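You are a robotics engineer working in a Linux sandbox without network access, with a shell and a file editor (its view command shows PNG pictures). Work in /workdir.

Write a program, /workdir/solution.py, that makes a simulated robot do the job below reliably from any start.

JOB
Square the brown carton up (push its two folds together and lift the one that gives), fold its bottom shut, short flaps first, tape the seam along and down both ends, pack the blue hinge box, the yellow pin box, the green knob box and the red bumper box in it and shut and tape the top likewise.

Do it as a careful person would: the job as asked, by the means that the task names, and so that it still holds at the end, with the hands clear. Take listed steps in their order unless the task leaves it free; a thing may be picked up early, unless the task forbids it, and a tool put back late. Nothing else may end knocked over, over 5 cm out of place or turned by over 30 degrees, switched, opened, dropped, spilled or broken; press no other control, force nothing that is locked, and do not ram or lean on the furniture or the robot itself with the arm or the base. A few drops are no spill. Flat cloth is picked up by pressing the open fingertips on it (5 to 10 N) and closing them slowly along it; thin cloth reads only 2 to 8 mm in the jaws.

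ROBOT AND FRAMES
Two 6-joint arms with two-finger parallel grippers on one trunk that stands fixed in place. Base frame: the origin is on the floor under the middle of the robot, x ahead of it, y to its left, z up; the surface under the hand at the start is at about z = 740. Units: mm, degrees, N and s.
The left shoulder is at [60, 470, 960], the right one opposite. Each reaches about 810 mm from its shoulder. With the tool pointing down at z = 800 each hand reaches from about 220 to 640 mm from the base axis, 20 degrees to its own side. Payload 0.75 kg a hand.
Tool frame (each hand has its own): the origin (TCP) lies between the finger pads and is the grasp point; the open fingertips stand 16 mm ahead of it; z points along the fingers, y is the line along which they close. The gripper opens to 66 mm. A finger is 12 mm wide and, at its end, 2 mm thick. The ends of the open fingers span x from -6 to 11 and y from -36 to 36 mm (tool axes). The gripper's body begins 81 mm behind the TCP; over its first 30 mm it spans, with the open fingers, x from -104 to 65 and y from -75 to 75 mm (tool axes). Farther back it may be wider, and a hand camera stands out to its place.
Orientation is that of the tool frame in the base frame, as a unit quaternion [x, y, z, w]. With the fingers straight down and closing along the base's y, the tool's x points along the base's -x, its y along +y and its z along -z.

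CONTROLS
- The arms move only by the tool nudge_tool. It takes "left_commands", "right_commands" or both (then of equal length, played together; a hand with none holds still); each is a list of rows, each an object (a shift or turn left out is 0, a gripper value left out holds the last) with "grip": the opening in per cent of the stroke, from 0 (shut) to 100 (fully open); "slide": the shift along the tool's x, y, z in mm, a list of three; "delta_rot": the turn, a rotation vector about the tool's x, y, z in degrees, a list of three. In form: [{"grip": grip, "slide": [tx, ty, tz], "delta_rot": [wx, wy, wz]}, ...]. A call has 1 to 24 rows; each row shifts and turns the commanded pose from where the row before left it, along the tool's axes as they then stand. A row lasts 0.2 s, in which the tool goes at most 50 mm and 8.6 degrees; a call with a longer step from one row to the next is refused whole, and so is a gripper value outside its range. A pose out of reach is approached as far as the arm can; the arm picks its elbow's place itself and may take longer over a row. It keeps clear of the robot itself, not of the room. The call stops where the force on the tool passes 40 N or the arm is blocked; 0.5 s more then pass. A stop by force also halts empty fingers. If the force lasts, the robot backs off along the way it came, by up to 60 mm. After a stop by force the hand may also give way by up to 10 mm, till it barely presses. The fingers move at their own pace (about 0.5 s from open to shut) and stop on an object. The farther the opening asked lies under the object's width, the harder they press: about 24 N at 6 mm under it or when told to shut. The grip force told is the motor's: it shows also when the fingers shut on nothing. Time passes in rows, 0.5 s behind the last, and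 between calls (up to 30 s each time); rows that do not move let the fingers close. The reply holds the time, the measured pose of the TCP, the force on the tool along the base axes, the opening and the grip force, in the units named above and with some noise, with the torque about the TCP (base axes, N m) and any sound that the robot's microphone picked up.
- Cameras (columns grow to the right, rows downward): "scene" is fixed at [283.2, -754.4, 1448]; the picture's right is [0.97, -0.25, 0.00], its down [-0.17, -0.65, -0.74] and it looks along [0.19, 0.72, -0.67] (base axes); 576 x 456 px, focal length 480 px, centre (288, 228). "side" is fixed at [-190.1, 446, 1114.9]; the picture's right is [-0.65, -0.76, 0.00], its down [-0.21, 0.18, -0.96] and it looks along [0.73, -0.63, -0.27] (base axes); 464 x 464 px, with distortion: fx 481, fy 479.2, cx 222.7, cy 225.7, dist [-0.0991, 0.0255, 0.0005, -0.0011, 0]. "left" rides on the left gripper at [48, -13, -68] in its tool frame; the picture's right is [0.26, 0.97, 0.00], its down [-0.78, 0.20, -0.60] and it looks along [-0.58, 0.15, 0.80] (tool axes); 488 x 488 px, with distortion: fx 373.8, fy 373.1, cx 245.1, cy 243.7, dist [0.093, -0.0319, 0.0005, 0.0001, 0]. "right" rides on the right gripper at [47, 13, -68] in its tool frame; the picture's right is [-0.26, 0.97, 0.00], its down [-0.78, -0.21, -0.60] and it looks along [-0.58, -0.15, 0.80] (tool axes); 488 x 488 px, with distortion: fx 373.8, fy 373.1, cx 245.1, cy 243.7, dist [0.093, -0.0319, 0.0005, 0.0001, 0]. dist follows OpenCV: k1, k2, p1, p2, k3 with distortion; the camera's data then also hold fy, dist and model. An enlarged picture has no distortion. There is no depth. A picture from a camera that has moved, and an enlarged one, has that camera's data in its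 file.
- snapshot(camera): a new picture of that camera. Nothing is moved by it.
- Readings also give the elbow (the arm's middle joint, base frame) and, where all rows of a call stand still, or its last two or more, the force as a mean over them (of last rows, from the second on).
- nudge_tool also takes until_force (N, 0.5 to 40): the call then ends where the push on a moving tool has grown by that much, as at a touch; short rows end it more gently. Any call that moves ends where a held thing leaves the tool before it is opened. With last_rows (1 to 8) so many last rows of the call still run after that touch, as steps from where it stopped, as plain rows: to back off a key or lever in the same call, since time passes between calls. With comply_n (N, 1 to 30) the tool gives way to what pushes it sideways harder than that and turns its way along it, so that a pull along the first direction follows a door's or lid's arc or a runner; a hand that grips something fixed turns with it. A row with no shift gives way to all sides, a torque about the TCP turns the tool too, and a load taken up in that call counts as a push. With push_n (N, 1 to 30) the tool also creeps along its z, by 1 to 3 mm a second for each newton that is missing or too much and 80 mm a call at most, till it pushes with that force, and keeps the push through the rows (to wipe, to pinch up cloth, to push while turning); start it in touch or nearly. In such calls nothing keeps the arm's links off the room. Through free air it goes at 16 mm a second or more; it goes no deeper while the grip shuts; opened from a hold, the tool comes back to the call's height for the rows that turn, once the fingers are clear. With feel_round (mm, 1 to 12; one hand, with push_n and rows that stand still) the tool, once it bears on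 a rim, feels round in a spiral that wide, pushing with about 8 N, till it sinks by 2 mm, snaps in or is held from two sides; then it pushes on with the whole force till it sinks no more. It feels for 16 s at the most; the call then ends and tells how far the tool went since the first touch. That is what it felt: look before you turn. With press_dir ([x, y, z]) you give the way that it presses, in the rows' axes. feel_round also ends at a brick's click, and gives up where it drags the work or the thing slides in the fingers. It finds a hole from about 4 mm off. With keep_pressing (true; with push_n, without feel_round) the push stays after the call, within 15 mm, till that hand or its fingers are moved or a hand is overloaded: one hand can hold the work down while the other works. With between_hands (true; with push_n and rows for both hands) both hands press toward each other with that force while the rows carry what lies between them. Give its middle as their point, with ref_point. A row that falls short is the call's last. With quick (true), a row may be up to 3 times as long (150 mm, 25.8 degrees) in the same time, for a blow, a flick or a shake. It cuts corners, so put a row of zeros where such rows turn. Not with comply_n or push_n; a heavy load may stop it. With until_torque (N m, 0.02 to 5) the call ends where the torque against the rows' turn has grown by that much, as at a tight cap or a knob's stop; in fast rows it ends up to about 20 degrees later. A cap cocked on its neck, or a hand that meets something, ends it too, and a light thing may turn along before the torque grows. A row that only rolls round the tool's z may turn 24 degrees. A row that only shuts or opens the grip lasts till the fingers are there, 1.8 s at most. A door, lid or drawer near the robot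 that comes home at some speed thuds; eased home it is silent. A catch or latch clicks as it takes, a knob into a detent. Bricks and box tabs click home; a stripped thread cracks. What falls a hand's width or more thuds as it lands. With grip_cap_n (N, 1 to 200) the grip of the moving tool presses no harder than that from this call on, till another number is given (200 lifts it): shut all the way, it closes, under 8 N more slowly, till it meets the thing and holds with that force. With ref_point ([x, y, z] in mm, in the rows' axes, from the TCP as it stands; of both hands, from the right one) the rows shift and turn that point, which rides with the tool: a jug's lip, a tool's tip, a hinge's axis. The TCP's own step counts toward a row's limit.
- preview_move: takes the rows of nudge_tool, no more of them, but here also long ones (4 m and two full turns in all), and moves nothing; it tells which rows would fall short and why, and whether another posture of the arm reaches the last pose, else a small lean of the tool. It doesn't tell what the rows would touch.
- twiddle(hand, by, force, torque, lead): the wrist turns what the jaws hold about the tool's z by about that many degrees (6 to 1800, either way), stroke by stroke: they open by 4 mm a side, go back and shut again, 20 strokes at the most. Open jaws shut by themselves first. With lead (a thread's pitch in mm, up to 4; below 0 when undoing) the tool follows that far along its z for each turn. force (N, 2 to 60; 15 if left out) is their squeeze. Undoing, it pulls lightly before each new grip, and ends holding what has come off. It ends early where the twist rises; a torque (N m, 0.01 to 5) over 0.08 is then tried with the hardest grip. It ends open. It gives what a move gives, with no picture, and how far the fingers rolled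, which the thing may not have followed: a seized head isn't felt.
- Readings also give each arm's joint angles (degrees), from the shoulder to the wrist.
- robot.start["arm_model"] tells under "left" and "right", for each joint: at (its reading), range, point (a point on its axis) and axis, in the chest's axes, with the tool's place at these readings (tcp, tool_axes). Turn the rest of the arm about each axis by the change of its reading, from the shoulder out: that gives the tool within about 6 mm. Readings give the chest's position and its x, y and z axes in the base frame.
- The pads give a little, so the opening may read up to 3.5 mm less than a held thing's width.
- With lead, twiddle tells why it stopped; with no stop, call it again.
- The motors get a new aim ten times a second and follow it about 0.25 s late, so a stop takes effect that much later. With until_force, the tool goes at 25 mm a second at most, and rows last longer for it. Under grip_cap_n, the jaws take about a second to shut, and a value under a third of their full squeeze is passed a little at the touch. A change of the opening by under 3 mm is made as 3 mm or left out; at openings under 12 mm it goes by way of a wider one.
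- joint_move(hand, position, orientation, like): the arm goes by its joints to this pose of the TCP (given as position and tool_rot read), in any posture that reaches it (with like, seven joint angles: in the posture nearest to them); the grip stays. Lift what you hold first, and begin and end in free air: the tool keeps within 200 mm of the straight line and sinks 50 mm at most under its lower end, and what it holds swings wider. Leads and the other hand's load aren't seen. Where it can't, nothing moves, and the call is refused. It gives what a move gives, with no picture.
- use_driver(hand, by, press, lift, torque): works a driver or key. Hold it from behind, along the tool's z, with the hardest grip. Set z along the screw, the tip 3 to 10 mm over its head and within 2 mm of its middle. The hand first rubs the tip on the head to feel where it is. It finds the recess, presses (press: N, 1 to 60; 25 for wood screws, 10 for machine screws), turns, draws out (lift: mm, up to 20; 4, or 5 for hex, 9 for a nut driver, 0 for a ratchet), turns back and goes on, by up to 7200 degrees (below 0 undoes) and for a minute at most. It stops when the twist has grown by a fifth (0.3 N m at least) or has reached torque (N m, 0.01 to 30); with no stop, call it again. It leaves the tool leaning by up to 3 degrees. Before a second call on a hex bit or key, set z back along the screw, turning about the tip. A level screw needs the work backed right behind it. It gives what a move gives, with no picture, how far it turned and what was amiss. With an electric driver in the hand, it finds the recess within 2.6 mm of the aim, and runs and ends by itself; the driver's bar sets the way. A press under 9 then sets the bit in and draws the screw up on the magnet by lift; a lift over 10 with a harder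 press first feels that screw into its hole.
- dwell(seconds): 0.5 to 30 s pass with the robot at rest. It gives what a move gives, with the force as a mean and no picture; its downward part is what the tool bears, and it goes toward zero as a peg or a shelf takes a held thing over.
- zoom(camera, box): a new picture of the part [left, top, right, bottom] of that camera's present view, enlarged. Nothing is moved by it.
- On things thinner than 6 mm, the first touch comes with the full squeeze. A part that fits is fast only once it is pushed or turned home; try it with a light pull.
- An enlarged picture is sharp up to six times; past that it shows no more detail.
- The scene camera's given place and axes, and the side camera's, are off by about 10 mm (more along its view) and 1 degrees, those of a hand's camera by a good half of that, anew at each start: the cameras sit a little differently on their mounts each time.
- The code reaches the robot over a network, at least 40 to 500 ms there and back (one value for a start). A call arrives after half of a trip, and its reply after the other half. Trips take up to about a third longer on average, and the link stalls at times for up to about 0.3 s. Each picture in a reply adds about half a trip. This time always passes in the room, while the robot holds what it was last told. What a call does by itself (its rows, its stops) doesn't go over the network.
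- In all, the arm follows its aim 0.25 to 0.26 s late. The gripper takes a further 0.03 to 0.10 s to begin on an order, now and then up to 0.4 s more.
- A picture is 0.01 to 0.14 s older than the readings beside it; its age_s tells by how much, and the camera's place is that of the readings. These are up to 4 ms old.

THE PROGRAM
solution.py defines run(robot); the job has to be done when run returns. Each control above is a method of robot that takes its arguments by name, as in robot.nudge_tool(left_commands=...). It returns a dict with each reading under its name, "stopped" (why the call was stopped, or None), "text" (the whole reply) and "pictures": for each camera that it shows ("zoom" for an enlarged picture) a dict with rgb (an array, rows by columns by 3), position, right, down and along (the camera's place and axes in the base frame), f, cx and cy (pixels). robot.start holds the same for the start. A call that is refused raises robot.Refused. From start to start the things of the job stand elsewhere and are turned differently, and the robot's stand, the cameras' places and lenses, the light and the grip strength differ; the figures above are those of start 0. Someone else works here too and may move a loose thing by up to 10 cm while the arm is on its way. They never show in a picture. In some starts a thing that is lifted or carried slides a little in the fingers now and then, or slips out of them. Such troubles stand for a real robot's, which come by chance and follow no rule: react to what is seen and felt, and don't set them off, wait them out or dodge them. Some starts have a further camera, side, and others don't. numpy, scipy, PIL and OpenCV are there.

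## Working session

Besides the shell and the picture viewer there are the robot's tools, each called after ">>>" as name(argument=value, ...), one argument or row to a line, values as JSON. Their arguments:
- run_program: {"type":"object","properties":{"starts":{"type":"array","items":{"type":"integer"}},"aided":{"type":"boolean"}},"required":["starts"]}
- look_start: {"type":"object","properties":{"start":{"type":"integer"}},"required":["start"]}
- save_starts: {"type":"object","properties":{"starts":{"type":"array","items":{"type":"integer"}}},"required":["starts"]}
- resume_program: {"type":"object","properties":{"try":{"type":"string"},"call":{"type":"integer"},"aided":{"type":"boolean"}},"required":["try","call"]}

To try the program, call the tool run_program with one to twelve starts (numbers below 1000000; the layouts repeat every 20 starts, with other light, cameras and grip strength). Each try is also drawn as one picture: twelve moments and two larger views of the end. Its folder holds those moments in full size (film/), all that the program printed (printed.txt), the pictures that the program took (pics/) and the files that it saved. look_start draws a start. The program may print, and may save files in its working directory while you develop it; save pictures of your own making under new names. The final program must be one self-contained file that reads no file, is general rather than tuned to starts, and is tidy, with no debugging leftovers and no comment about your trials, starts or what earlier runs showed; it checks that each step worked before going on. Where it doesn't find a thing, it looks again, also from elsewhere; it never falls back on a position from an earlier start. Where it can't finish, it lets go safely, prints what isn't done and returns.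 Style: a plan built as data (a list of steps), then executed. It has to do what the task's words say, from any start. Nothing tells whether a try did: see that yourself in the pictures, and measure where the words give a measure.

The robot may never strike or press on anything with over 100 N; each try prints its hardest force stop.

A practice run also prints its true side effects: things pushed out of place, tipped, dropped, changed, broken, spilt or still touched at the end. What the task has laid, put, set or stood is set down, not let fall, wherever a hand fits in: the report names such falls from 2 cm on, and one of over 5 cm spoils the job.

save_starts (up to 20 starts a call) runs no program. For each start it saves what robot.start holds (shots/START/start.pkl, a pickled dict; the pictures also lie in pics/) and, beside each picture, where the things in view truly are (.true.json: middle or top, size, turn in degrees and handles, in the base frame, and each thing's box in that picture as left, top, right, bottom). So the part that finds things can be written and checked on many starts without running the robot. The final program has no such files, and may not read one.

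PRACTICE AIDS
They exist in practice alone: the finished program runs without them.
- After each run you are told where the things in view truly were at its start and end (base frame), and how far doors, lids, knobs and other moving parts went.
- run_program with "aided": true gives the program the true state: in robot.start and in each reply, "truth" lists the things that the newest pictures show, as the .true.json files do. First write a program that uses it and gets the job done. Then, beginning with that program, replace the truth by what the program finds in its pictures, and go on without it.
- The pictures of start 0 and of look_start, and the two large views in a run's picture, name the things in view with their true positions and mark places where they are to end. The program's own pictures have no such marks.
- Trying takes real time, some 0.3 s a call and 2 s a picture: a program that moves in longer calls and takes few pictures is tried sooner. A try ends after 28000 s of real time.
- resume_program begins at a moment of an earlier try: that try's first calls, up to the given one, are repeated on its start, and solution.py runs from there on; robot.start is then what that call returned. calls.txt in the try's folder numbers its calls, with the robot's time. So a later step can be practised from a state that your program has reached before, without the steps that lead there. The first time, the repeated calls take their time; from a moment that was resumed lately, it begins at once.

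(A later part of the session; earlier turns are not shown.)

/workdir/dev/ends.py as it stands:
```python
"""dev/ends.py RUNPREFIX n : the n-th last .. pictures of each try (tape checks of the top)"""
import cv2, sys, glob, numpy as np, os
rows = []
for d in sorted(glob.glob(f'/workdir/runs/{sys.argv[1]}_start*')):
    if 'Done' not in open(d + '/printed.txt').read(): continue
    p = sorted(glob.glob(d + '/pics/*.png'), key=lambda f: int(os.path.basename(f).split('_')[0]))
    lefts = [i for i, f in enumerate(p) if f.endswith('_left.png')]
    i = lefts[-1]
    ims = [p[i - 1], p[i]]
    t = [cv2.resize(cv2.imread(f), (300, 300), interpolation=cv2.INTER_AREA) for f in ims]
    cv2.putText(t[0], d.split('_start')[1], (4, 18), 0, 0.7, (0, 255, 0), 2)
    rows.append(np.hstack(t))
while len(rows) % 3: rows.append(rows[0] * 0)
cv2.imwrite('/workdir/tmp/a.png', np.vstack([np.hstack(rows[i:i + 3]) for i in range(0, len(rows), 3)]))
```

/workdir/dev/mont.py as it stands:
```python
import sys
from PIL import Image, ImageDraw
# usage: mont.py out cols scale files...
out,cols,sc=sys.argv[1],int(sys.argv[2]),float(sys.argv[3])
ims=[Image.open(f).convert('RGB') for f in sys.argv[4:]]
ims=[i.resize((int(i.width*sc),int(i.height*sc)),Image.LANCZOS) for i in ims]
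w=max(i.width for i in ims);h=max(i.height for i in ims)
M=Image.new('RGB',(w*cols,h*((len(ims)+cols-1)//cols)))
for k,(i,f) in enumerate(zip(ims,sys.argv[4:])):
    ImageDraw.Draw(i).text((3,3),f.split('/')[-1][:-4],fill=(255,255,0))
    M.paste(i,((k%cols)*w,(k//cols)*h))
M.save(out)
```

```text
truly, at the start (base frame, mm): brown carton middle [431.0, -144.0, 742.0], turned -105.0 degrees; blue hinge box middle [395.0, 180.0, 769.0], turned -90.0 degrees; brown carton inside top [388.0, -132.0, 828.0], turned -105.0 degrees; yellow pin box middle [395.0, 65.0, 764.0], turned -90.0 degrees; green knob box middle [485.0, 180.0, 769.0], turned -90.0 degrees; red bumper box middle [485.0, 65.0, 761.0], turned -90.0 degrees; spares board middle [440.0, 125.0, 744.0], turned -90.0 degrees; brown carton back bottom flap middle [296.0, -283.0, 752.0], turned to 0.0 degrees (shut 90.0, open 0.0); brown carton front bottom flap middle [341.0, -119.0, 742.0], turned to 0.0 degrees (shut 90.0, open 0.0); brown carton left bottom flap middle [354.0, -86.0, 749.0], turned to 0.0 degrees (shut 90.0, open 0.0); brown carton back wall middle [386.0, -307.0, 752.0], turned to 178.0 degrees (shut 90.0, open 0.0); brown carton right bottom flap middle [290.0, -318.0, 745.0], turned to -0.0 degrees (shut 90.0, open 0.0); brown carton left wall middle [440.0, -110.0, 749.0], turned to 2.0 degrees (shut 90.0, open 0.0); brown carton right wall middle [377.0, -342.0, 745.0], turned to 2.0 degrees (shut 90.0, open 0.0); brown carton back top flap middle [477.0, -332.0, 752.0], turned to 0.0 degrees (shut 90.0, open 0.0); brown carton left top flap middle [527.0, -133.0, 749.0], turned to 0.0 degrees (shut 90.0, open 0.0)
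truly, at the end (base frame, mm): brown carton middle [460.0, -149.0, 792.0], turned -50.0 degrees; blue hinge box middle [403.0, -164.0, 766.0], turned -49.0 degrees; brown carton inside top [394.0, -205.0, 748.0], turned -50.0 degrees; yellow pin box middle [405.0, -280.0, 762.0], turned -45.0 degrees; green knob box middle [352.0, -205.0, 767.0], turned -50.0 degrees; red bumper box middle [457.0, -235.0, 760.0], turned -50.0 degrees; red tape gun middle [483.0, -563.0, 769.0], turned 19.0 degrees; brown carton right top flap middle [445.0, -267.0, 839.0], turned to 90.0 degrees (shut 90.0, open 0.0); brown carton right wall middle [473.0, -300.0, 792.0], turned to 88.7 degrees (shut 90.0, open 0.0); brown carton back top flap middle [363.0, -236.0, 843.0], turned to 90.2 degrees (shut 90.0, open 0.0); brown carton right bottom flap middle [445.0, -267.0, 745.0], turned to 89.7 degrees (shut 90.0, open 0.0); brown carton front top flap middle [427.0, -177.0, 843.0], turned to 90.3 degrees (shut 90.0, open 0.0); brown carton back wall middle [330.0, -264.0, 792.0], turned to 91.3 degrees (shut 90.0, open 0.0); carton leaflet middle [765.0, -236.0, 873.0], turned -88.0 degrees; brown carton back bottom flap middle [363.0, -236.0, 742.0], turned to 90.0 degrees (shut 90.0, open 0.0); brown carton left top flap middle [345.0, -146.0, 839.0], turned to 90.0 degrees (shut 90.0, open 0.0)
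truly, parts that move: brown carton back bottom flap turns from 90 (shut) to 0 (open) degrees: 0 at the start, -0.7 to 90.4 on the way, 90 at the end; brown carton front bottom flap turns from 90 (shut) to 0 (open) degrees: 0 at the start, -0.5 to 90.3 on the way, 90 at the end; brown carton left bottom flap turns from 90 (shut) to 0 (open) degrees: 0 at the start, 0 to 126 on the way, 89.7 at the end; brown carton back wall turns from 90 (shut) to 0 (open) degrees: 178 at the start, 45 to 178 on the way, 91.3 at the end; brown carton right bottom flap turns from 90 (shut) to 0 (open) degrees: -0 at the start, -0 to 132.5 on the way, 89.7 at the end; brown carton left wall turns from 90 (shut) to 0 (open) degrees: 2 at the start, 2 to 135 on the way, 88.7 at the end; brown carton right wall turns from 90 (shut) to 0 (open) degrees: 2 at the start, 2 to 135 on the way, 88.7 at the end; brown carton back top flap turns from 90 (shut) to 0 (open) degrees: 0 at the start, -6.4 to 90.3 on the way, 90.2 at the end
Could not pack the blue hinge box: stopped in row 1 (left hand): the held thing left the tool; the commanded pose is now the measured one.
Could not pack the yellow pin box: stopped in row 5 (right hand): the held thing left the tool; the commanded pose is now the measured one.
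Done: the carton is packed and taped at both ends.

start 1361: the program ran to its end; ended at 1289 s after 724 calls; force stops 0; side effects: none; picture: runs/121_start1361/film.png
truly, at the start (base frame, mm): brown carton middle [467.0, -139.0, 742.0], turned -100.0 degrees; blue hinge box middle [405.0, 196.0, 769.0], turned -94.0 degrees; brown carton inside top [423.0, -131.0, 828.0], turned -100.0 degrees; yellow pin box middle [397.0, 81.0, 764.0], turned -94.0 degrees; green knob box middle [495.0, 189.0, 769.0], turned -94.0 degrees; red bumper box middle [487.0, 75.0, 761.0], turned -94.0 degrees; brown carton left bottom flap middle [384.0, -89.0, 749.0], turned to 0.0 degrees (shut 90.0, open 0.0); brown carton front bottom flap middle [375.0, -123.0, 742.0], turned to 0.0 degrees (shut 90.0, open 0.0); brown carton left wall middle [473.0, -104.0, 749.0], turned to 2.0 degrees (shut 90.0, open 0.0); brown carton back bottom flap middle [346.0, -290.0, 752.0], turned to 0.0 degrees (shut 90.0, open 0.0); brown carton right bottom flap middle [344.0, -326.0, 745.0], turned to -0.0 degrees (shut 90.0, open 0.0); brown carton back wall middle [439.0, -306.0, 752.0], turned to 178.0 degrees (shut 90.0, open 0.0); brown carton left top flap middle [562.0, -119.0, 749.0], turned to 0.0 degrees (shut 90.0, open 0.0); brown carton right wall middle [433.0, -341.0, 745.0], turned to 2.0 degrees (shut 90.0, open 0.0); brown carton front top flap middle [560.0, -154.0, 742.0], turned to 0.0 degrees (shut 90.0, open 0.0); spares board middle [446.0, 138.0, 744.0], turned -94.0 degrees
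truly, at the end (base frame, mm): brown carton middle [453.0, -148.0, 792.0], turned -51.0 degrees; blue hinge box middle [392.0, -159.0, 767.0], turned -50.0 degrees; brown carton inside top [385.0, -202.0, 748.0], turned -51.0 degrees; yellow pin box middle [400.0, -279.0, 762.0], turned -45.0 degrees; green knob box middle [346.0, -208.0, 766.0], turned -50.0 degrees; red bumper box middle [453.0, -233.0, 760.0], turned -49.0 degrees; red tape gun middle [492.0, -542.0, 769.0], turned 4.0 degrees; spares board middle [446.0, 138.0, 744.0], turned -94.0 degrees; brown carton right wall middle [463.0, -300.0, 792.0], turned to 88.2 degrees (shut 90.0, open 0.0)
truly, parts that move: brown carton left bottom flap turns from 90 (shut) to 0 (open) degrees: 0 at the start, 0 to 127.9 on the way, 89.7 at the end; brown carton front bottom flap turns from 90 (shut) to 0 (open) degrees: 0 at the start, -0.3 to 90.3 on the way, 90 at the end; brown carton left wall turns from 90 (shut) to 0 (open) degrees: 2 at the start, 2 to 135 on the way, 88.2 at the end; brown carton back bottom flap turns from 90 (shut) to 0 (open) degrees: 0 at the start, -0.6 to 90.4 on the way, 90 at the end; brown carton right bottom flap turns from 90 (shut) to 0 (open) degrees: -0 at the start, -0 to 132.7 on the way, 89.7 at the end; brown carton back wall turns from 90 (shut) to 0 (open) degrees: 178 at the start, 45 to 178 on the way, 91.8 at the end; brown carton left top flap turns from 90 (shut) to 0 (open) degrees: 0 at the start, -1.9 to 125.1 on the way, 90 at the end; brown carton right wall turns from 90 (shut) to 0 (open) degrees: 2 at the start, 2 to 135 on the way, 88.2 at the end
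Done: the carton is packed and taped at both ends.

start 1382: the program ran to its end; ended at 1682 s after 750 calls; force stops 0; side effects: none; picture: runs/121_start1382/film.png
truly, at the start (base frame, mm): brown carton middle [435.0, -176.0, 742.0], turned -86.0 degrees; blue hinge box middle [395.0, 180.0, 769.0], turned -90.0 degrees; brown carton inside top [391.0, -179.0, 828.0], turned -86.0 degrees; yellow pin box middle [395.0, 65.0, 764.0], turned -90.0 degrees; green knob box middle [485.0, 180.0, 769.0], turned -90.0 degrees; red bumper box middle [485.0, 65.0, 761.0], turned -90.0 degrees; brown carton front bottom flap middle [342.0, -183.0, 742.0], turned to 0.0 degrees (shut 90.0, open 0.0); brown carton left bottom flap middle [343.0, -148.0, 749.0], turned to 0.0 degrees (shut 90.0, open 0.0); brown carton left wall middle [433.0, -141.0, 749.0], turned to 2.0 degrees (shut 90.0, open 0.0); brown carton back bottom flap middle [355.0, -353.0, 752.0], turned to 0.0 degrees (shut 90.0, open 0.0); brown carton back wall middle [448.0, -345.0, 752.0], turned to 178.0 degrees (shut 90.0, open 0.0); brown carton right bottom flap middle [361.0, -387.0, 745.0], turned to -0.0 degrees (shut 90.0, open 0.0); spares board middle [440.0, 125.0, 744.0], turned -90.0 degrees; brown carton right wall middle [451.0, -381.0, 745.0], turned to 2.0 degrees (shut 90.0, open 0.0); brown carton left top flap middle [522.0, -134.0, 749.0], turned to 0.0 degrees (shut 90.0, open 0.0); brown carton front top flap middle [529.0, -169.0, 742.0], turned to 0.0 degrees (shut 90.0, open 0.0)
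truly, at the end (base frame, mm): brown carton middle [460.0, -154.0, 792.0], turned -50.0 degrees; blue hinge box middle [406.0, -168.0, 766.0], turned -49.0 degrees; brown carton inside top [394.0, -211.0, 748.0], turned -50.0 degrees; yellow pin box middle [403.0, -287.0, 762.0], turned -40.0 degrees; green knob box middle [356.0, -212.0, 766.0], turned -51.0 degrees; red bumper box middle [459.0, -241.0, 760.0], turned -50.0 degrees; red tape gun middle [470.0, -585.0, 769.0], turned 1.0 degrees; brown carton right top flap middle [445.0, -273.0, 839.0], turned to 90.0 degrees (shut 90.0, open 0.0); brown carton right wall middle [474.0, -305.0, 792.0], turned to 88.4 degrees (shut 90.0, open 0.0); brown carton back top flap middle [363.0, -242.0, 843.0], turned to 90.2 degrees (shut 90.0, open 0.0); brown carton front top flap middle [427.0, -182.0, 843.0], turned to 90.3 degrees (shut 90.0, open 0.0); brown carton right bottom flap middle [445.0, -273.0, 745.0], turned to 89.7 degrees (shut 90.0, open 0.0); brown carton back wall middle [331.0, -270.0, 792.0], turned to 91.6 degrees (shut 90.0, open 0.0); brown carton back bottom flap middle [363.0, -242.0, 742.0], turned to 90.0 degrees (shut 90.0, open 0.0); brown carton left top flap middle [345.0, -152.0, 839.0], turned to 90.0 degrees (shut 90.0, open 0.0); carton leaflet middle [764.0, -198.0, 873.0], turned -99.0 degrees
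truly, parts that move: brown carton front bottom flap turns from 90 (shut) to 0 (open) degrees: 0 at the start, -0.3 to 90.3 on the way, 90 at the end; brown carton left bottom flap turns from 90 (shut) to 0 (open) degrees: 0 at the start, 0 to 127.2 on the way, 89.7 at the end; brown carton left wall turns from 90 (shut) to 0 (open) degrees: 2 at the start, 2 to 135 on the way, 88.4 at the end; brown carton back bottom flap turns from 90 (shut) to 0 (open) degrees: 0 at the start, 0 to 90.3 on the way, 90 at the end; brown carton back wall turns from 90 (shut) to 0 (open) degrees: 178 at the start, 45 to 178 on the way, 91.6 at the end; brown carton right bottom flap turns from 90 (shut) to 0 (open) degrees: -0 at the start, -0 to 132.8 on the way, 89.7 at the end; brown carton right wall turns from 90 (shut) to 0 (open) degrees: 2 at the start, 2 to 135 on the way, 88.4 at the end; brown carton left top flap turns from 90 (shut) to 0 (open) degrees: 0 at the start, -0.3 to 125.2 on the way, 90 at the end
Could not pack the green knob box: stopped in row 5 (left hand): the held thing left the tool; the commanded pose is now the measured one.
Done: the carton is packed and taped at both ends.

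start 1403: the program ran to its end; ended at 1552 s after 744 calls; force stops 0; side effects: none; picture: runs/121_start1403/film.png
truly, at the start (base frame, mm): brown carton middle [427.0, -151.0, 742.0], turned -87.0 degrees; blue hinge box middle [378.0, 180.0, 769.0], turned -83.0 degrees; brown carton inside top [382.0, -153.0, 828.0], turned -87.0 degrees; yellow pin box middle [392.0, 66.0, 764.0], turned -83.0 degrees; green knob box middle [467.0, 191.0, 769.0], turned -83.0 degrees; red bumper box middle [481.0, 76.0, 761.0], turned -83.0 degrees; spares board middle [429.0, 131.0, 744.0], turned -83.0 degrees; brown carton left bottom flap middle [336.0, -120.0, 749.0], turned to 0.0 degrees (shut 90.0, open 0.0); brown carton front bottom flap middle [333.0, -155.0, 742.0], turned to 0.0 degrees (shut 90.0, open 0.0); brown carton left wall middle [425.0, -116.0, 749.0], turned to 2.0 degrees (shut 90.0, open 0.0); brown carton back bottom flap middle [341.0, -325.0, 752.0], turned to 0.0 degrees (shut 90.0, open 0.0); brown carton left top flap middle [515.0, -112.0, 749.0], turned to 0.0 degrees (shut 90.0, open 0.0); brown carton back wall middle [435.0, -320.0, 752.0], turned to 178.0 degrees (shut 90.0, open 0.0); brown carton right bottom flap middle [347.0, -360.0, 745.0], turned to -0.0 degrees (shut 90.0, open 0.0); brown carton right wall middle [436.0, -356.0, 745.0], turned to 2.0 degrees (shut 90.0, open 0.0); brown carton front top flap middle [521.0, -146.0, 742.0], turned to 0.0 degrees (shut 90.0, open 0.0)
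truly, at the end (base frame, mm): brown carton middle [457.0, -145.0, 792.0], turned -49.0 degrees; blue hinge box middle [405.0, -165.0, 766.0], turned -47.0 degrees; brown carton inside top [392.0, -202.0, 748.0], turned -49.0 degrees; yellow pin box middle [407.0, -274.0, 762.0], turned -46.0 degrees; green knob box middle [355.0, -209.0, 766.0], turned -48.0 degrees; red bumper box middle [461.0, -229.0, 760.0], turned -48.0 degrees; red tape gun middle [492.0, -565.0, 769.0], turned 9.0 degrees; brown carton right top flap middle [444.0, -262.0, 839.0], turned to 90.0 degrees (shut 90.0, open 0.0); brown carton right wall middle [473.0, -294.0, 792.0], turned to 89.2 degrees (shut 90.0, open 0.0); brown carton back top flap middle [360.0, -232.0, 843.0], turned to 90.2 degrees (shut 90.0, open 0.0); carton leaflet middle [698.0, -216.0, 873.0], turned -92.0 degrees; brown carton right bottom flap middle [444.0, -262.0, 745.0], turned to 89.7 degrees (shut 90.0, open 0.0); brown carton front top flap middle [424.0, -173.0, 843.0], turned to 90.3 degrees (shut 90.0, open 0.0); brown carton back wall middle [328.0, -261.0, 792.0], turned to 90.8 degrees (shut 90.0, open 0.0); brown carton back bottom flap middle [360.0, -232.0, 742.0], turned to 90.0 degrees (shut 90.0, open 0.0); brown carton left top flap middle [341.0, -143.0, 839.0], turned to 90.0 degrees (shut 90.0, open 0.0)
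truly, parts that move: brown carton left bottom flap turns from 90 (shut) to 0 (open) degrees: 0 at the start, 0 to 128.3 on the way, 89.7 at the end; brown carton front bottom flap turns from 90 (shut) to 0 (open) degrees: 0 at the start, -0.3 to 90.3 on the way, 90 at the end; brown carton left wall turns from 90 (shut) to 0 (open) degrees: 2 at the start, 2 to 135 on the way, 89.2 at the end; brown carton back bottom flap turns from 90 (shut) to 0 (open) degrees: 0 at the start, -0.6 to 90.4 on the way, 90 at the end; brown carton left top flap turns from 90 (shut) to 0 (open) degrees: 0 at the start, 0 to 125.2 on the way, 90 at the end; brown carton back wall turns from 90 (shut) to 0 (open) degrees: 178 at the start, 45 to 178 on the way, 90.8 at the end; brown carton right bottom flap turns from 90 (shut) to 0 (open) degrees: -0 at the start, -0 to 132.5 on the way, 89.7 at the end; brown carton right wall turns from 90 (shut) to 0 (open) degrees: 2 at the start, 2 to 135 on the way, 89.2 at the end
Could not stand it on its bottom: the carton has slipped from the hands.
Done: the carton is packed and taped at both ends.

start 1424: the program ran to its end; ended at 1394 s after 715 calls; force stops 0; side effects: none; picture: runs/121_start1424/film.png
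truly, at the start (base frame, mm): brown carton middle [453.0, -137.0, 742.0], turned -90.0 degrees; blue hinge box middle [404.0, 186.0, 769.0], turned -92.0 degrees; brown carton inside top [409.0, -137.0, 828.0], turned -90.0 degrees; yellow pin box middle [400.0, 71.0, 764.0], turned -92.0 degrees; green knob box middle [494.0, 183.0, 769.0], turned -92.0 degrees; red bumper box middle [490.0, 68.0, 761.0], turned -92.0 degrees; brown carton left bottom flap middle [364.0, -102.0, 749.0], turned to 0.0 degrees (shut 90.0, open 0.0); brown carton front bottom flap middle [360.0, -137.0, 742.0], turned to 0.0 degrees (shut 90.0, open 0.0); brown carton left wall middle [454.0, -102.0, 749.0], turned to 2.0 degrees (shut 90.0, open 0.0); spares board middle [447.0, 130.0, 744.0], turned -92.0 degrees; brown carton back bottom flap middle [358.0, -307.0, 752.0], turned to 0.0 degrees (shut 90.0, open 0.0); brown carton back wall middle [452.0, -307.0, 752.0], turned to 178.0 degrees (shut 90.0, open 0.0); brown carton left top flap middle [544.0, -103.0, 749.0], turned to 0.0 degrees (shut 90.0, open 0.0); brown carton front top flap middle [547.0, -138.0, 742.0], turned to 0.0 degrees (shut 90.0, open 0.0); brown carton right bottom flap middle [362.0, -342.0, 745.0], turned to -0.0 degrees (shut 90.0, open 0.0); brown carton right wall middle [452.0, -343.0, 745.0], turned to 2.0 degrees (shut 90.0, open 0.0)
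truly, at the end (base frame, mm): brown carton middle [458.0, -149.0, 792.0], turned -51.0 degrees; blue hinge box middle [408.0, -166.0, 766.0], turned -50.0 degrees; brown carton inside top [391.0, -204.0, 748.0], turned -51.0 degrees; yellow pin box middle [404.0, -278.0, 762.0], turned -45.0 degrees; green knob box middle [354.0, -207.0, 766.0], turned -54.0 degrees; red bumper box middle [461.0, -238.0, 760.0], turned -51.0 degrees; red tape gun middle [475.0, -555.0, 769.0], turned -2.0 degrees; brown carton right wall middle [469.0, -301.0, 792.0], turned to 87.8 degrees (shut 90.0, open 0.0); spares board middle [447.0, 130.0, 744.0], turned -92.0 degrees; brown carton right top flap middle [441.0, -268.0, 839.0], turned to 90.0 degrees (shut 90.0, open 0.0)
truly, parts that move: brown carton left bottom flap turns from 90 (shut) to 0 (open) degrees: 0 at the start, 0 to 126.6 on the way, 89.7 at the end; brown carton front bottom flap turns from 90 (shut) to 0 (open) degrees: 0 at the start, 0 to 90.3 on the way, 90 at the end; brown carton left wall turns from 90 (shut) to 0 (open) degrees: 2 at the start, 2 to 135 on the way, 87.8 at the end; brown carton back bottom flap turns from 90 (shut) to 0 (open) degrees: 0 at the start, -0.1 to 90.4 on the way, 90 at the end; brown carton back wall turns from 90 (shut) to 0 (open) degrees: 178 at the start, 45 to 178 on the way, 92.2 at the end; brown carton left top flap turns from 90 (shut) to 0 (open) degrees: 0 at the start, 0 to 125.2 on the way, 90 at the end; brown carton front top flap turns from 90 (shut) to 0 (open) degrees: 0 at the start, -4.5 to 90.4 on the way, 90.3 at the end; brown carton right bottom flap turns from 90 (shut) to 0 (open) degrees: -0 at the start, -0 to 132.8 on the way, 89.7 at the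 end
Done: the carton is packed and taped at both ends.

start 1445: the program ran to its end; ended at 1365 s after 705 calls; force stops 0; side effects: none; picture: runs/121_start1445/film.png
truly, at the start (base frame, mm): brown carton middle [431.0, -179.0, 742.0], turned -107.0 degrees; blue hinge box middle [412.0, 192.0, 769.0], turned -97.0 degrees; brown carton inside top [388.0, -166.0, 828.0], turned -107.0 degrees; yellow pin box middle [397.0, 78.0, 764.0], turned -97.0 degrees; green knob box middle [502.0, 181.0, 769.0], turned -97.0 degrees; red bumper box middle [487.0, 66.0, 761.0], turned -97.0 degrees; brown carton left bottom flap middle [356.0, -119.0, 749.0], turned to 0.0 degrees (shut 90.0, open 0.0); brown carton left wall middle [441.0, -146.0, 749.0], turned to 2.0 degrees (shut 90.0, open 0.0); brown carton front bottom flap middle [341.0, -151.0, 742.0], turned to 0.0 degrees (shut 90.0, open 0.0); brown carton left top flap middle [527.0, -173.0, 749.0], turned to 0.0 degrees (shut 90.0, open 0.0); brown carton front top flap middle [521.0, -207.0, 742.0], turned to 0.0 degrees (shut 90.0, open 0.0); brown carton back bottom flap middle [291.0, -314.0, 752.0], turned to 0.0 degrees (shut 90.0, open 0.0); brown carton back wall middle [381.0, -342.0, 752.0], turned to 178.0 degrees (shut 90.0, open 0.0); spares board middle [450.0, 132.0, 744.0], turned -97.0 degrees; brown carton right bottom flap middle [284.0, -348.0, 745.0], turned to -0.0 degrees (shut 90.0, open 0.0); brown carton back top flap middle [470.0, -369.0, 752.0], turned to 0.0 degrees (shut 90.0, open 0.0)
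truly, at the end (base frame, mm): brown carton middle [456.0, -142.0, 792.0], turned -49.0 degrees; blue hinge box middle [401.0, -156.0, 766.0], turned -47.0 degrees; brown carton inside top [390.0, -199.0, 748.0], turned -49.0 degrees; yellow pin box middle [405.0, -275.0, 762.0], turned -45.0 degrees; green knob box middle [356.0, -208.0, 766.0], turned -51.0 degrees; red bumper box middle [446.0, -217.0, 778.0], turned -47.0 degrees; red tape gun middle [482.0, -561.0, 769.0], turned 1.0 degrees; brown carton right top flap middle [443.0, -262.0, 839.0], turned to 90.0 degrees (shut 90.0, open 0.0); brown carton right wall middle [472.0, -293.0, 792.0], turned to 87.9 degrees (shut 90.0, open 0.0); brown carton back top flap middle [361.0, -232.0, 843.0], turned to 90.2 degrees (shut 90.0, open 0.0); brown carton right bottom flap middle [443.0, -262.0, 745.0], turned to 89.7 degrees (shut 90.0, open 0.0); brown carton front top flap middle [423.0, -170.0, 843.0], turned to 90.3 degrees (shut 90.0, open 0.0); brown carton back wall middle [329.0, -260.0, 792.0], turned to 92.1 degrees (shut 90.0, open 0.0); carton leaflet middle [728.0, -196.0, 873.0], turned -86.0 degrees; brown carton back bottom flap middle [361.0, -232.0, 742.0], turned to 90.0 degrees (shut 90.0, open 0.0); brown carton left top flap middle [342.0, -141.0, 839.0], turned to 90.0 degrees (shut 90.0, open 0.0)
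truly, parts that move: brown carton left bottom flap turns from 90 (shut) to 0 (open) degrees: 0 at the start, 0 to 128.8 on the way, 89.7 at the end; brown carton left wall turns from 90 (shut) to 0 (open) degrees: 2 at the start, 2 to 135 on the way, 87.9 at the end; brown carton front bottom flap turns from 90 (shut) to 0 (open) degrees: 0 at the start, -1 to 90.3 on the way, 90 at the end; brown carton left top flap turns from 90 (shut) to 0 (open) degrees: 0 at the start, -0.2 to 125.2 on the way, 90 at the end; brown carton front top flap turns from 90 (shut) to 0 (open) degrees: 0 at the start, -2.5 to 90.4 on the way, 90.3 at the end; brown carton back bottom flap turns from 90 (shut) to 0 (open) degrees: 0 at the start, -1 to 90.4 on the way, 90 at the end; brown carton back wall turns from 90 (shut) to 0 (open) degrees: 178 at the start, 45 to 178 on the way, 92.1 at the end; brown carton right bottom flap turns from 90 (shut) to 0 (open) degrees: -0 at the start, -0 to 132 on the way, 89.7 at the end
Done: the carton is packed and taped at both ends.

start 1466: the program ran to its end; ended at 1424 s after 707 calls; force stops 0; side effects: none; picture: runs/121_start1466/film.png
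truly, at the start (base frame, mm): brown carton middle [458.0, -142.0, 742.0], turned -89.0 degrees; blue hinge box middle [367.0, 197.0, 769.0], turned -74.0 degrees; brown carton inside top [414.0, -143.0, 828.0], turned -89.0 degrees; yellow pin box middle [398.0, 86.0, 764.0], turned -74.0 degrees; green knob box middle [454.0, 221.0, 769.0], turned -74.0 degrees; red bumper box middle [485.0, 111.0, 761.0], turned -74.0 degrees; brown carton left bottom flap middle [367.0, -109.0, 749.0], turned to 0.0 degrees (shut 90.0, open 0.0); brown carton front bottom flap middle [364.0, -144.0, 742.0], turned to 0.0 degrees (shut 90.0, open 0.0); brown carton left wall middle [457.0, -107.0, 749.0], turned to 2.0 degrees (shut 90.0, open 0.0); spares board middle [425.0, 156.0, 744.0], turned -74.0 degrees; brown carton back bottom flap middle [368.0, -314.0, 752.0], turned to 0.0 degrees (shut 90.0, open 0.0); brown carton left top flap middle [547.0, -105.0, 749.0], turned to 0.0 degrees (shut 90.0, open 0.0); brown carton back wall middle [462.0, -312.0, 752.0], turned to 178.0 degrees (shut 90.0, open 0.0); brown carton front top flap middle [552.0, -140.0, 742.0], turned to 0.0 degrees (shut 90.0, open 0.0); brown carton right bottom flap middle [373.0, -349.0, 745.0], turned to -0.0 degrees (shut 90.0, open 0.0); brown carton right wall middle [463.0, -347.0, 745.0], turned to 2.0 degrees (shut 90.0, open 0.0)
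truly, at the end (base frame, mm): brown carton middle [459.0, -143.0, 792.0], turned -50.0 degrees; blue hinge box middle [402.0, -156.0, 767.0], turned -48.0 degrees; brown carton inside top [393.0, -200.0, 748.0], turned -50.0 degrees; yellow pin box middle [406.0, -274.0, 762.0], turned -48.0 degrees; green knob box middle [355.0, -201.0, 766.0], turned -49.0 degrees; red bumper box middle [456.0, -227.0, 760.0], turned -51.0 degrees; red tape gun middle [469.0, -534.0, 769.0], turned 4.0 degrees; spares board middle [425.0, 156.0, 744.0], turned -74.0 degrees; brown carton right wall middle [474.0, -294.0, 792.0], turned to 88.2 degrees (shut 90.0, open 0.0)
truly, parts that move: brown carton left bottom flap turns from 90 (shut) to 0 (open) degrees: 0 at the start, 0 to 127.9 on the way, 89.7 at the end; brown carton front bottom flap turns from 90 (shut) to 0 (open) degrees: 0 at the start, -0.3 to 90.3 on the way, 90 at the end; brown carton left wall turns from 90 (shut) to 0 (open) degrees: 2 at the start, 2 to 135 on the way, 88.2 at the end; brown carton back bottom flap turns from 90 (shut) to 0 (open) degrees: 0 at the start, -0.6 to 90.4 on the way, 90 at the end; brown carton left top flap turns from 90 (shut) to 0 (open) degrees: 0 at the start, -0.5 to 123.9 on the way, 90 at the end; brown carton back wall turns from 90 (shut) to 0 (open) degrees: 178 at the start, 45 to 178 on the way, 91.8 at the end; brown carton front top flap turns from 90 (shut) to 0 (open) degrees: 0 at the start, -2.6 to 90.4 on the way, 90.3 at the end; brown carton right bottom flap turns from 90 (shut) to 0 (open) degrees: -0 at the start, -0 to 133 on the way, 89.7 at the end
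Done: the carton is packed and taped at both ends.

start 1487: the program ran to its end; ended at 1595 s after 732 calls; force stops 0; side effects: none; picture: runs/121_start1487/film.png
truly, at the start (base frame, mm): brown carton middle [435.0, -149.0, 742.0], turned -89.0 degrees; blue hinge box middle [399.0, 187.0, 769.0], turned -92.0 degrees; brown carton inside top [391.0, -150.0, 828.0], turned -89.0 degrees; yellow pin box middle [395.0, 73.0, 764.0], turned -92.0 degrees; green knob box middle [489.0, 184.0, 769.0], turned -92.0 degrees; red bumper box middle [485.0, 69.0, 761.0], turned -92.0 degrees; brown carton left bottom flap middle [345.0, -115.0, 749.0], turned to 0.0 degrees (shut 90.0, open 0.0); brown carton front bottom flap middle [342.0, -150.0, 742.0], turned to 0.0 degrees (shut 90.0, open 0.0); brown carton left wall middle [435.0, -114.0, 749.0], turned to 2.0 degrees (shut 90.0, open 0.0); brown carton back bottom flap middle [344.0, -320.0, 752.0], turned to 0.0 degrees (shut 90.0, open 0.0); brown carton back wall middle [437.0, -319.0, 752.0], turned to 178.0 degrees (shut 90.0, open 0.0); spares board middle [442.0, 131.0, 744.0], turned -92.0 degrees; brown carton left top flap middle [525.0, -113.0, 749.0], turned to 0.0 degrees (shut 90.0, open 0.0); brown carton front top flap middle [529.0, -148.0, 742.0], turned to 0.0 degrees (shut 90.0, open 0.0); brown carton right bottom flap middle [348.0, -355.0, 745.0], turned to -0.0 degrees (shut 90.0, open 0.0); brown carton right wall middle [438.0, -354.0, 745.0], turned to 2.0 degrees (shut 90.0, open 0.0)
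truly, at the end (base frame, mm): brown carton middle [452.0, -155.0, 792.0], turned -51.0 degrees; blue hinge box middle [395.0, -170.0, 766.0], turned -50.0 degrees; brown carton inside top [385.0, -210.0, 748.0], turned -51.0 degrees; yellow pin box middle [397.0, -286.0, 762.0], turned -45.0 degrees; green knob box middle [346.0, -212.0, 766.0], turned -53.0 degrees; red bumper box middle [448.0, -239.0, 760.0], turned -51.0 degrees; red tape gun middle [488.0, -560.0, 769.0], turned 0.0 degrees; spares board middle [442.0, 131.0, 744.0], turned -92.0 degrees
truly, parts that move: brown carton left bottom flap turns from 90 (shut) to 0 (open) degrees: 0 at the start, 0 to 130.1 on the way, 89.7 at the end; brown carton front bottom flap turns from 90 (shut) to 0 (open) degrees: 0 at the start, -0.7 to 90.3 on the way, 90 at the end; brown carton left wall turns from 90 (shut) to 0 (open) degrees: 2 at the start, 2 to 135 on the way, 88 at the end; brown carton back bottom flap turns from 90 (shut) to 0 (open) degrees: 0 at the start, -1.1 to 90.4 on the way, 90 at the end; brown carton back wall turns from 90 (shut) to 0 (open) degrees: 178 at the start, 45 to 178 on the way, 92 at the end; brown carton left top flap turns from 90 (shut) to 0 (open) degrees: 0 at the start, -1.6 to 125.3 on the way, 90 at the end; brown carton front top flap turns from 90 (shut) to 0 (open) degrees: 0 at the start, -3.7 to 90.4 on the way, 90.3 at the end; brown carton right bottom flap turns from 90 (shut) to 0 (open) degrees: -0 at the start, -0 to 132.4 on the way, 89.7 at the end
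Could not pack the blue hinge box: stopped in row 3 (left hand): the held thing left the tool; the commanded pose is now the measured one.
Done: the carton is packed and taped at both ends.

start 1512: the program ran to its end; ended at 1297 s after 697 calls; force stops 0; side effects: none; picture: runs/121_start1512/film.png
truly, at the start (base frame, mm): brown carton middle [465.0, -182.0, 742.0], turned -89.0 degrees; blue hinge box middle [392.0, 183.0, 769.0], turned -87.0 degrees; brown carton inside top [420.0, -183.0, 828.0], turned -89.0 degrees; yellow pin box middle [397.0, 68.0, 764.0], turned -87.0 degrees; green knob box middle [482.0, 187.0, 769.0], turned -87.0 degrees; red bumper box middle [487.0, 72.0, 761.0], turned -87.0 degrees; spares board middle [439.0, 130.0, 744.0], turned -87.0 degrees; brown carton left bottom flap middle [374.0, -149.0, 749.0], turned to 0.0 degrees (shut 90.0, open 0.0); brown carton front bottom flap middle [371.0, -184.0, 742.0], turned to 0.0 degrees (shut 90.0, open 0.0); brown carton left wall middle [464.0, -147.0, 749.0], turned to 2.0 degrees (shut 90.0, open 0.0); brown carton back bottom flap middle [374.0, -354.0, 752.0], turned to 0.0 degrees (shut 90.0, open 0.0); brown carton left top flap middle [554.0, -146.0, 749.0], turned to 0.0 degrees (shut 90.0, open 0.0); brown carton right bottom flap middle [378.0, -389.0, 745.0], turned to -0.0 degrees (shut 90.0, open 0.0); brown carton back wall middle [468.0, -352.0, 752.0], turned to 178.0 degrees (shut 90.0, open 0.0); brown carton front top flap middle [558.0, -181.0, 742.0], turned to 0.0 degrees (shut 90.0, open 0.0); brown carton right wall middle [468.0, -388.0, 745.0], turned to 2.0 degrees (shut 90.0, open 0.0)
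truly, at the end (base frame, mm): brown carton middle [455.0, -149.0, 792.0], turned -51.0 degrees; blue hinge box middle [397.0, -163.0, 767.0], turned -49.0 degrees; brown carton inside top [388.0, -204.0, 748.0], turned -51.0 degrees; yellow pin box middle [401.0, -280.0, 762.0], turned -46.0 degrees; green knob box middle [347.0, -205.0, 767.0], turned -50.0 degrees; red bumper box middle [451.0, -233.0, 760.0], turned -51.0 degrees; red tape gun middle [476.0, -546.0, 769.0], turned 0.0 degrees; spares board middle [440.0, 130.0, 744.0], turned -87.0 degrees
truly, parts that move: brown carton left bottom flap turns from 90 (shut) to 0 (open) degrees: 0 at the start, 0 to 127.8 on the way, 89.7 at the end; brown carton front bottom flap turns from 90 (shut) to 0 (open) degrees: 0 at the start, -0.7 to 90.3 on the way, 90 at the end; brown carton left wall turns from 90 (shut) to 0 (open) degrees: 2 at the start, 2 to 135 on the way, 88.2 at the end; brown carton back bottom flap turns from 90 (shut) to 0 (open) degrees: 0 at the start, -1.1 to 90.4 on the way, 90 at the end; brown carton left top flap turns from 90 (shut) to 0 (open) degrees: 0 at the start, -1.1 to 125.1 on the way, 90 at the end; brown carton right bottom flap turns from 90 (shut) to 0 (open) degrees: -0 at the start, -0 to 132.5 on the way, 89.7 at the end; brown carton back wall turns from 90 (shut) to 0 (open) degrees: 178 at the start, 45 to 178 on the way, 91.8 at the end; brown carton front top flap turns from 90 (shut) to 0 (open) degrees: 0 at the start, -3.1 to 90.4 on the way, 90.3 at the end
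Done: the carton is packed and taped at both ends.
```

```bash
cd /workdir && cmp solution.py final_v5.py && cmp solution.py runs/121_start1512/solution.py && echo same; python3 dev/ends.py 121; ls runs/121_start1445/pics | grep png | sort -n | awk -F_ '$1>520' | tr '\n' ' '
```

```text
same
522_right.png 530_right.png 548_right.png 552_left.png 561_left.png 579_right.png 586_right.png 601_right.png 605_right.png 623_right.png 637_left.png 655_right.png 675_right.png 678_right.png 687_right.png 691_right.png 694_right.png 697_right.png 706_right.png 710_right.png 718_right.png 720_right.png 727_right.png 729_right.png 732_right.png 734_right.png 736_right.png 743_right.png 755_right.png 759_left.png 763_right.png 
```

View /workdir/tmp/a.png

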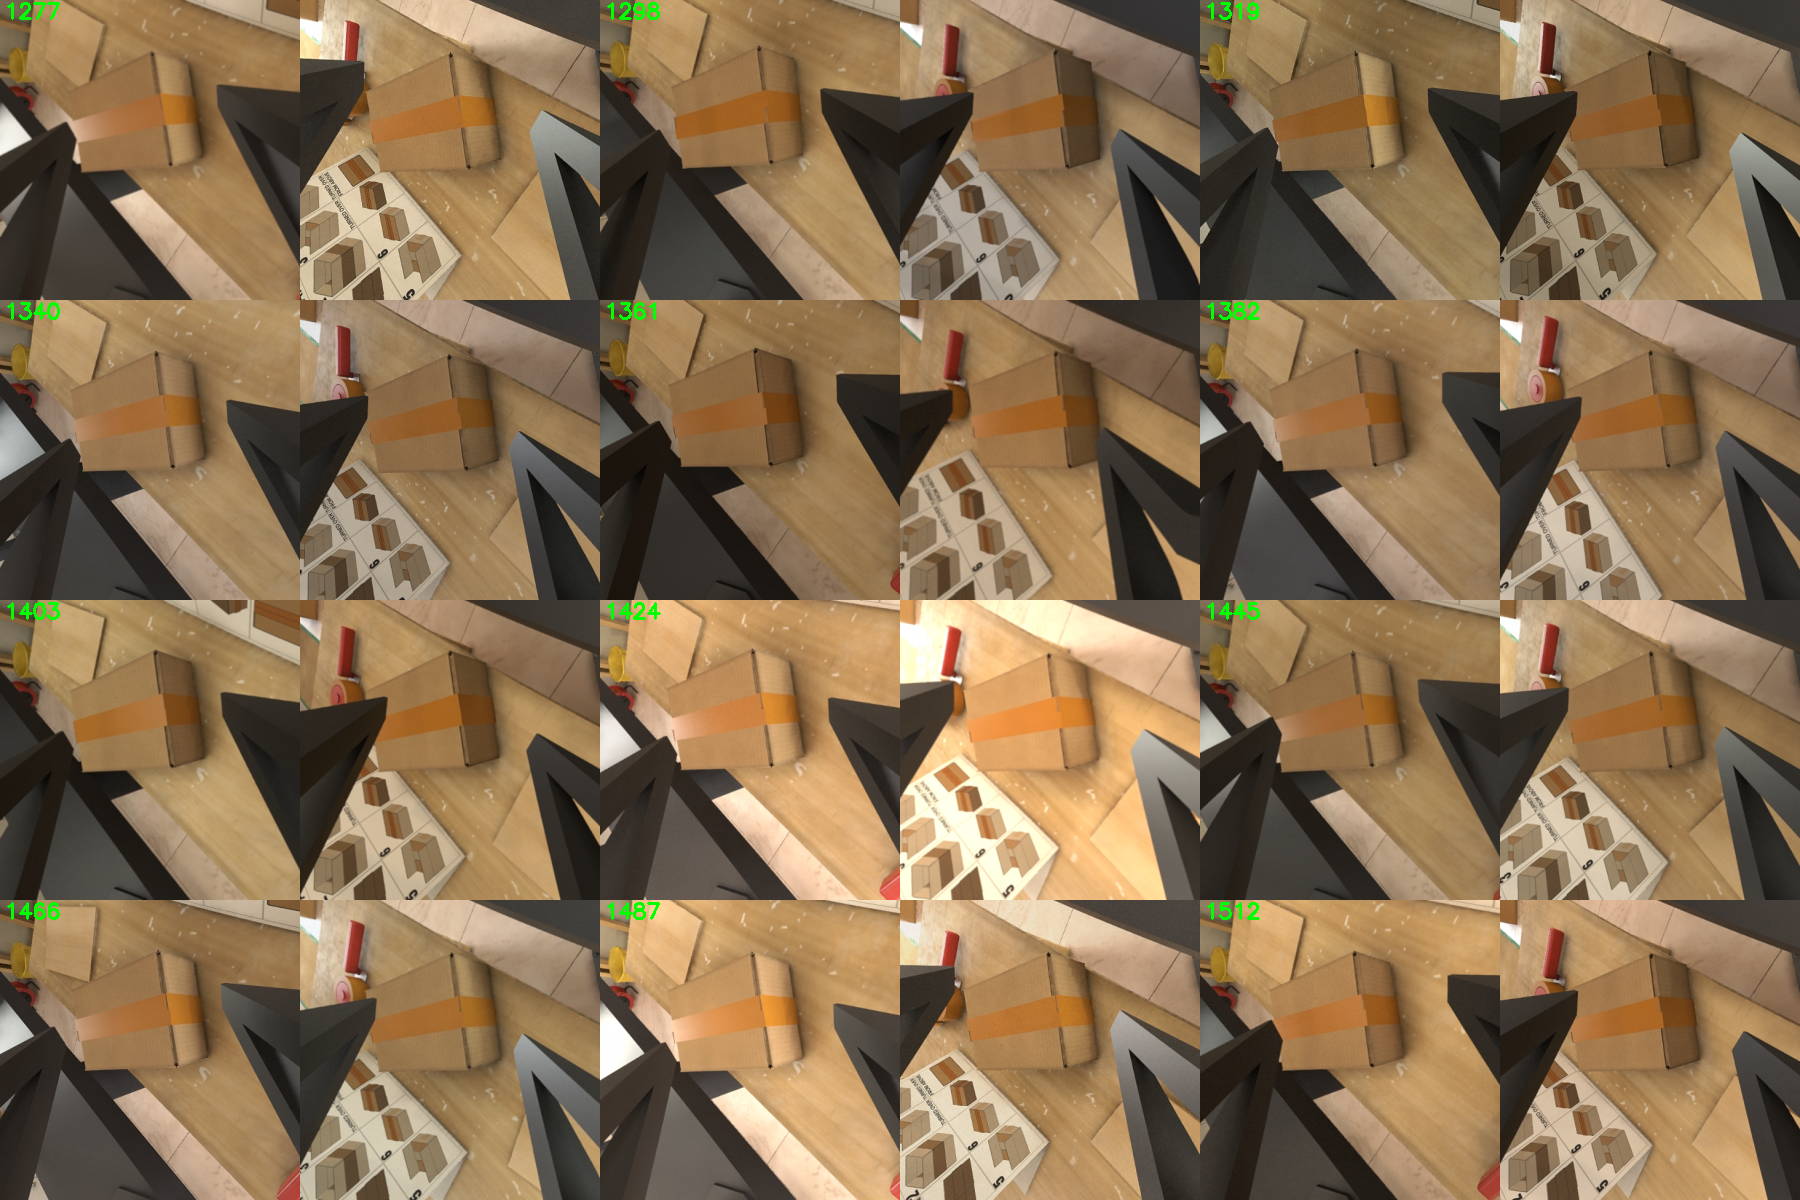

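```bash
cd /workdir && python3 dev/mont.py tmp/b.png 3 1.0 runs/121_start1445/pics/{579,586,601,605,623}_right.png runs/121_start1445/pics/637_left.png; ls runs/121_start1403/pics | grep png | sort -n | awk -F_ '$1>320 && $1<470' | tr '\n' ' '; grep -n "slipped from the hands" -B32 -A6 src/50_erect.py | cut -c1-150 | tail -75
```

```text
321_right.png 325_left.png 329_right.png 352_right.png 355_right.png 371_right.png 374_right.png 377_right.png 385_right.png 388_right.png 391_right.png 407_right.png 410_right.png 421_right.png 426_left.png 430_left.png 435_left.png 452_right.png 462_right.png 195-        return {hand: way(hand, roll, stations) for hand, roll in zip(HANDS, rolls)}
196-
197-    rolls = [max(roll + vec(0, 4, -4, 8, -8, 12, -12),
198-                 key=lambda r: min(3.5, rig.arms[hand].room(way(hand, r, stations))))
199-             for hand, roll in zip(HANDS, rolls)]
200-    before, held, after = hands(*stations[:2]), hands(*stations[2:-2]), hands(*stations[-2:])
201-    for hand in HANDS:
202-        rig.grip(hand, width)
203-        rig.travel(hand, *before[hand], *held[hand], *after[hand])
204-    rig.move_both(before)
205-    rig.move_both(hands((0, 0, 0, 0), (0, 0, force, 0)), step=5)
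206-    note(job, "tips clamped")
207-    for i in range(1, len(path) - 1):
208-        with suppress(Stopped):   # it cannot be let go of in the air
209-            rig.move_both({h: [poses[i]] for h, poses in held.items()}, step=12, swing=4)
210-        if i in (2, 3, 5): note(job, f"tips {i}")
211-    rig.move_both(hands((-1, 0, force, -1), (-1, 0, 0, 0), (-1, 22, 0, 0)), step=4)
212-    rig.move_both(after)
213-
214-
215-def confirm(job, was):
216-    """See that the carton has been turned over, and does not rather lie or stand as it did."""
217-    carton, eyes, lead = job.carton, [], 0.0
218-    job.rig.park("left")
219-    for _ in range(3):   # from some sides the two look alike
220-        both = corners(carton.solids() + was.solids())
221-        picture = lead < 0.04 and look_at(job.rig, "right", both, eyes, but=(carton.name,))
222-        if picture:
223-            lead += (recognise(picture, carton) or 0.1) - (recognise(picture, was) or 0.1)
224-            note(job, f"lead {lead:.3f}")
225-    if lead < 0:
226-        vars(carton).update(vars(was))
227:        raise Failed("the carton has slipped from the hands")
228-    see(job, carton)
229-
230-
231-def stand_up(job, goal):
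232-    """Stand the open tube on its top flaps."""
233-    was, start = copy(job.carton), job.carton.pose
```

```bash
cd /workdir && python3 dev/mont.py tmp/b.png 4 0.9 runs/121_start1445/pics/{586,601,605,623}_right.png runs/121_start1403/pics/{355,371,374,377,385,388,407,410}_right.png; echo ok
```

```text
ok
```

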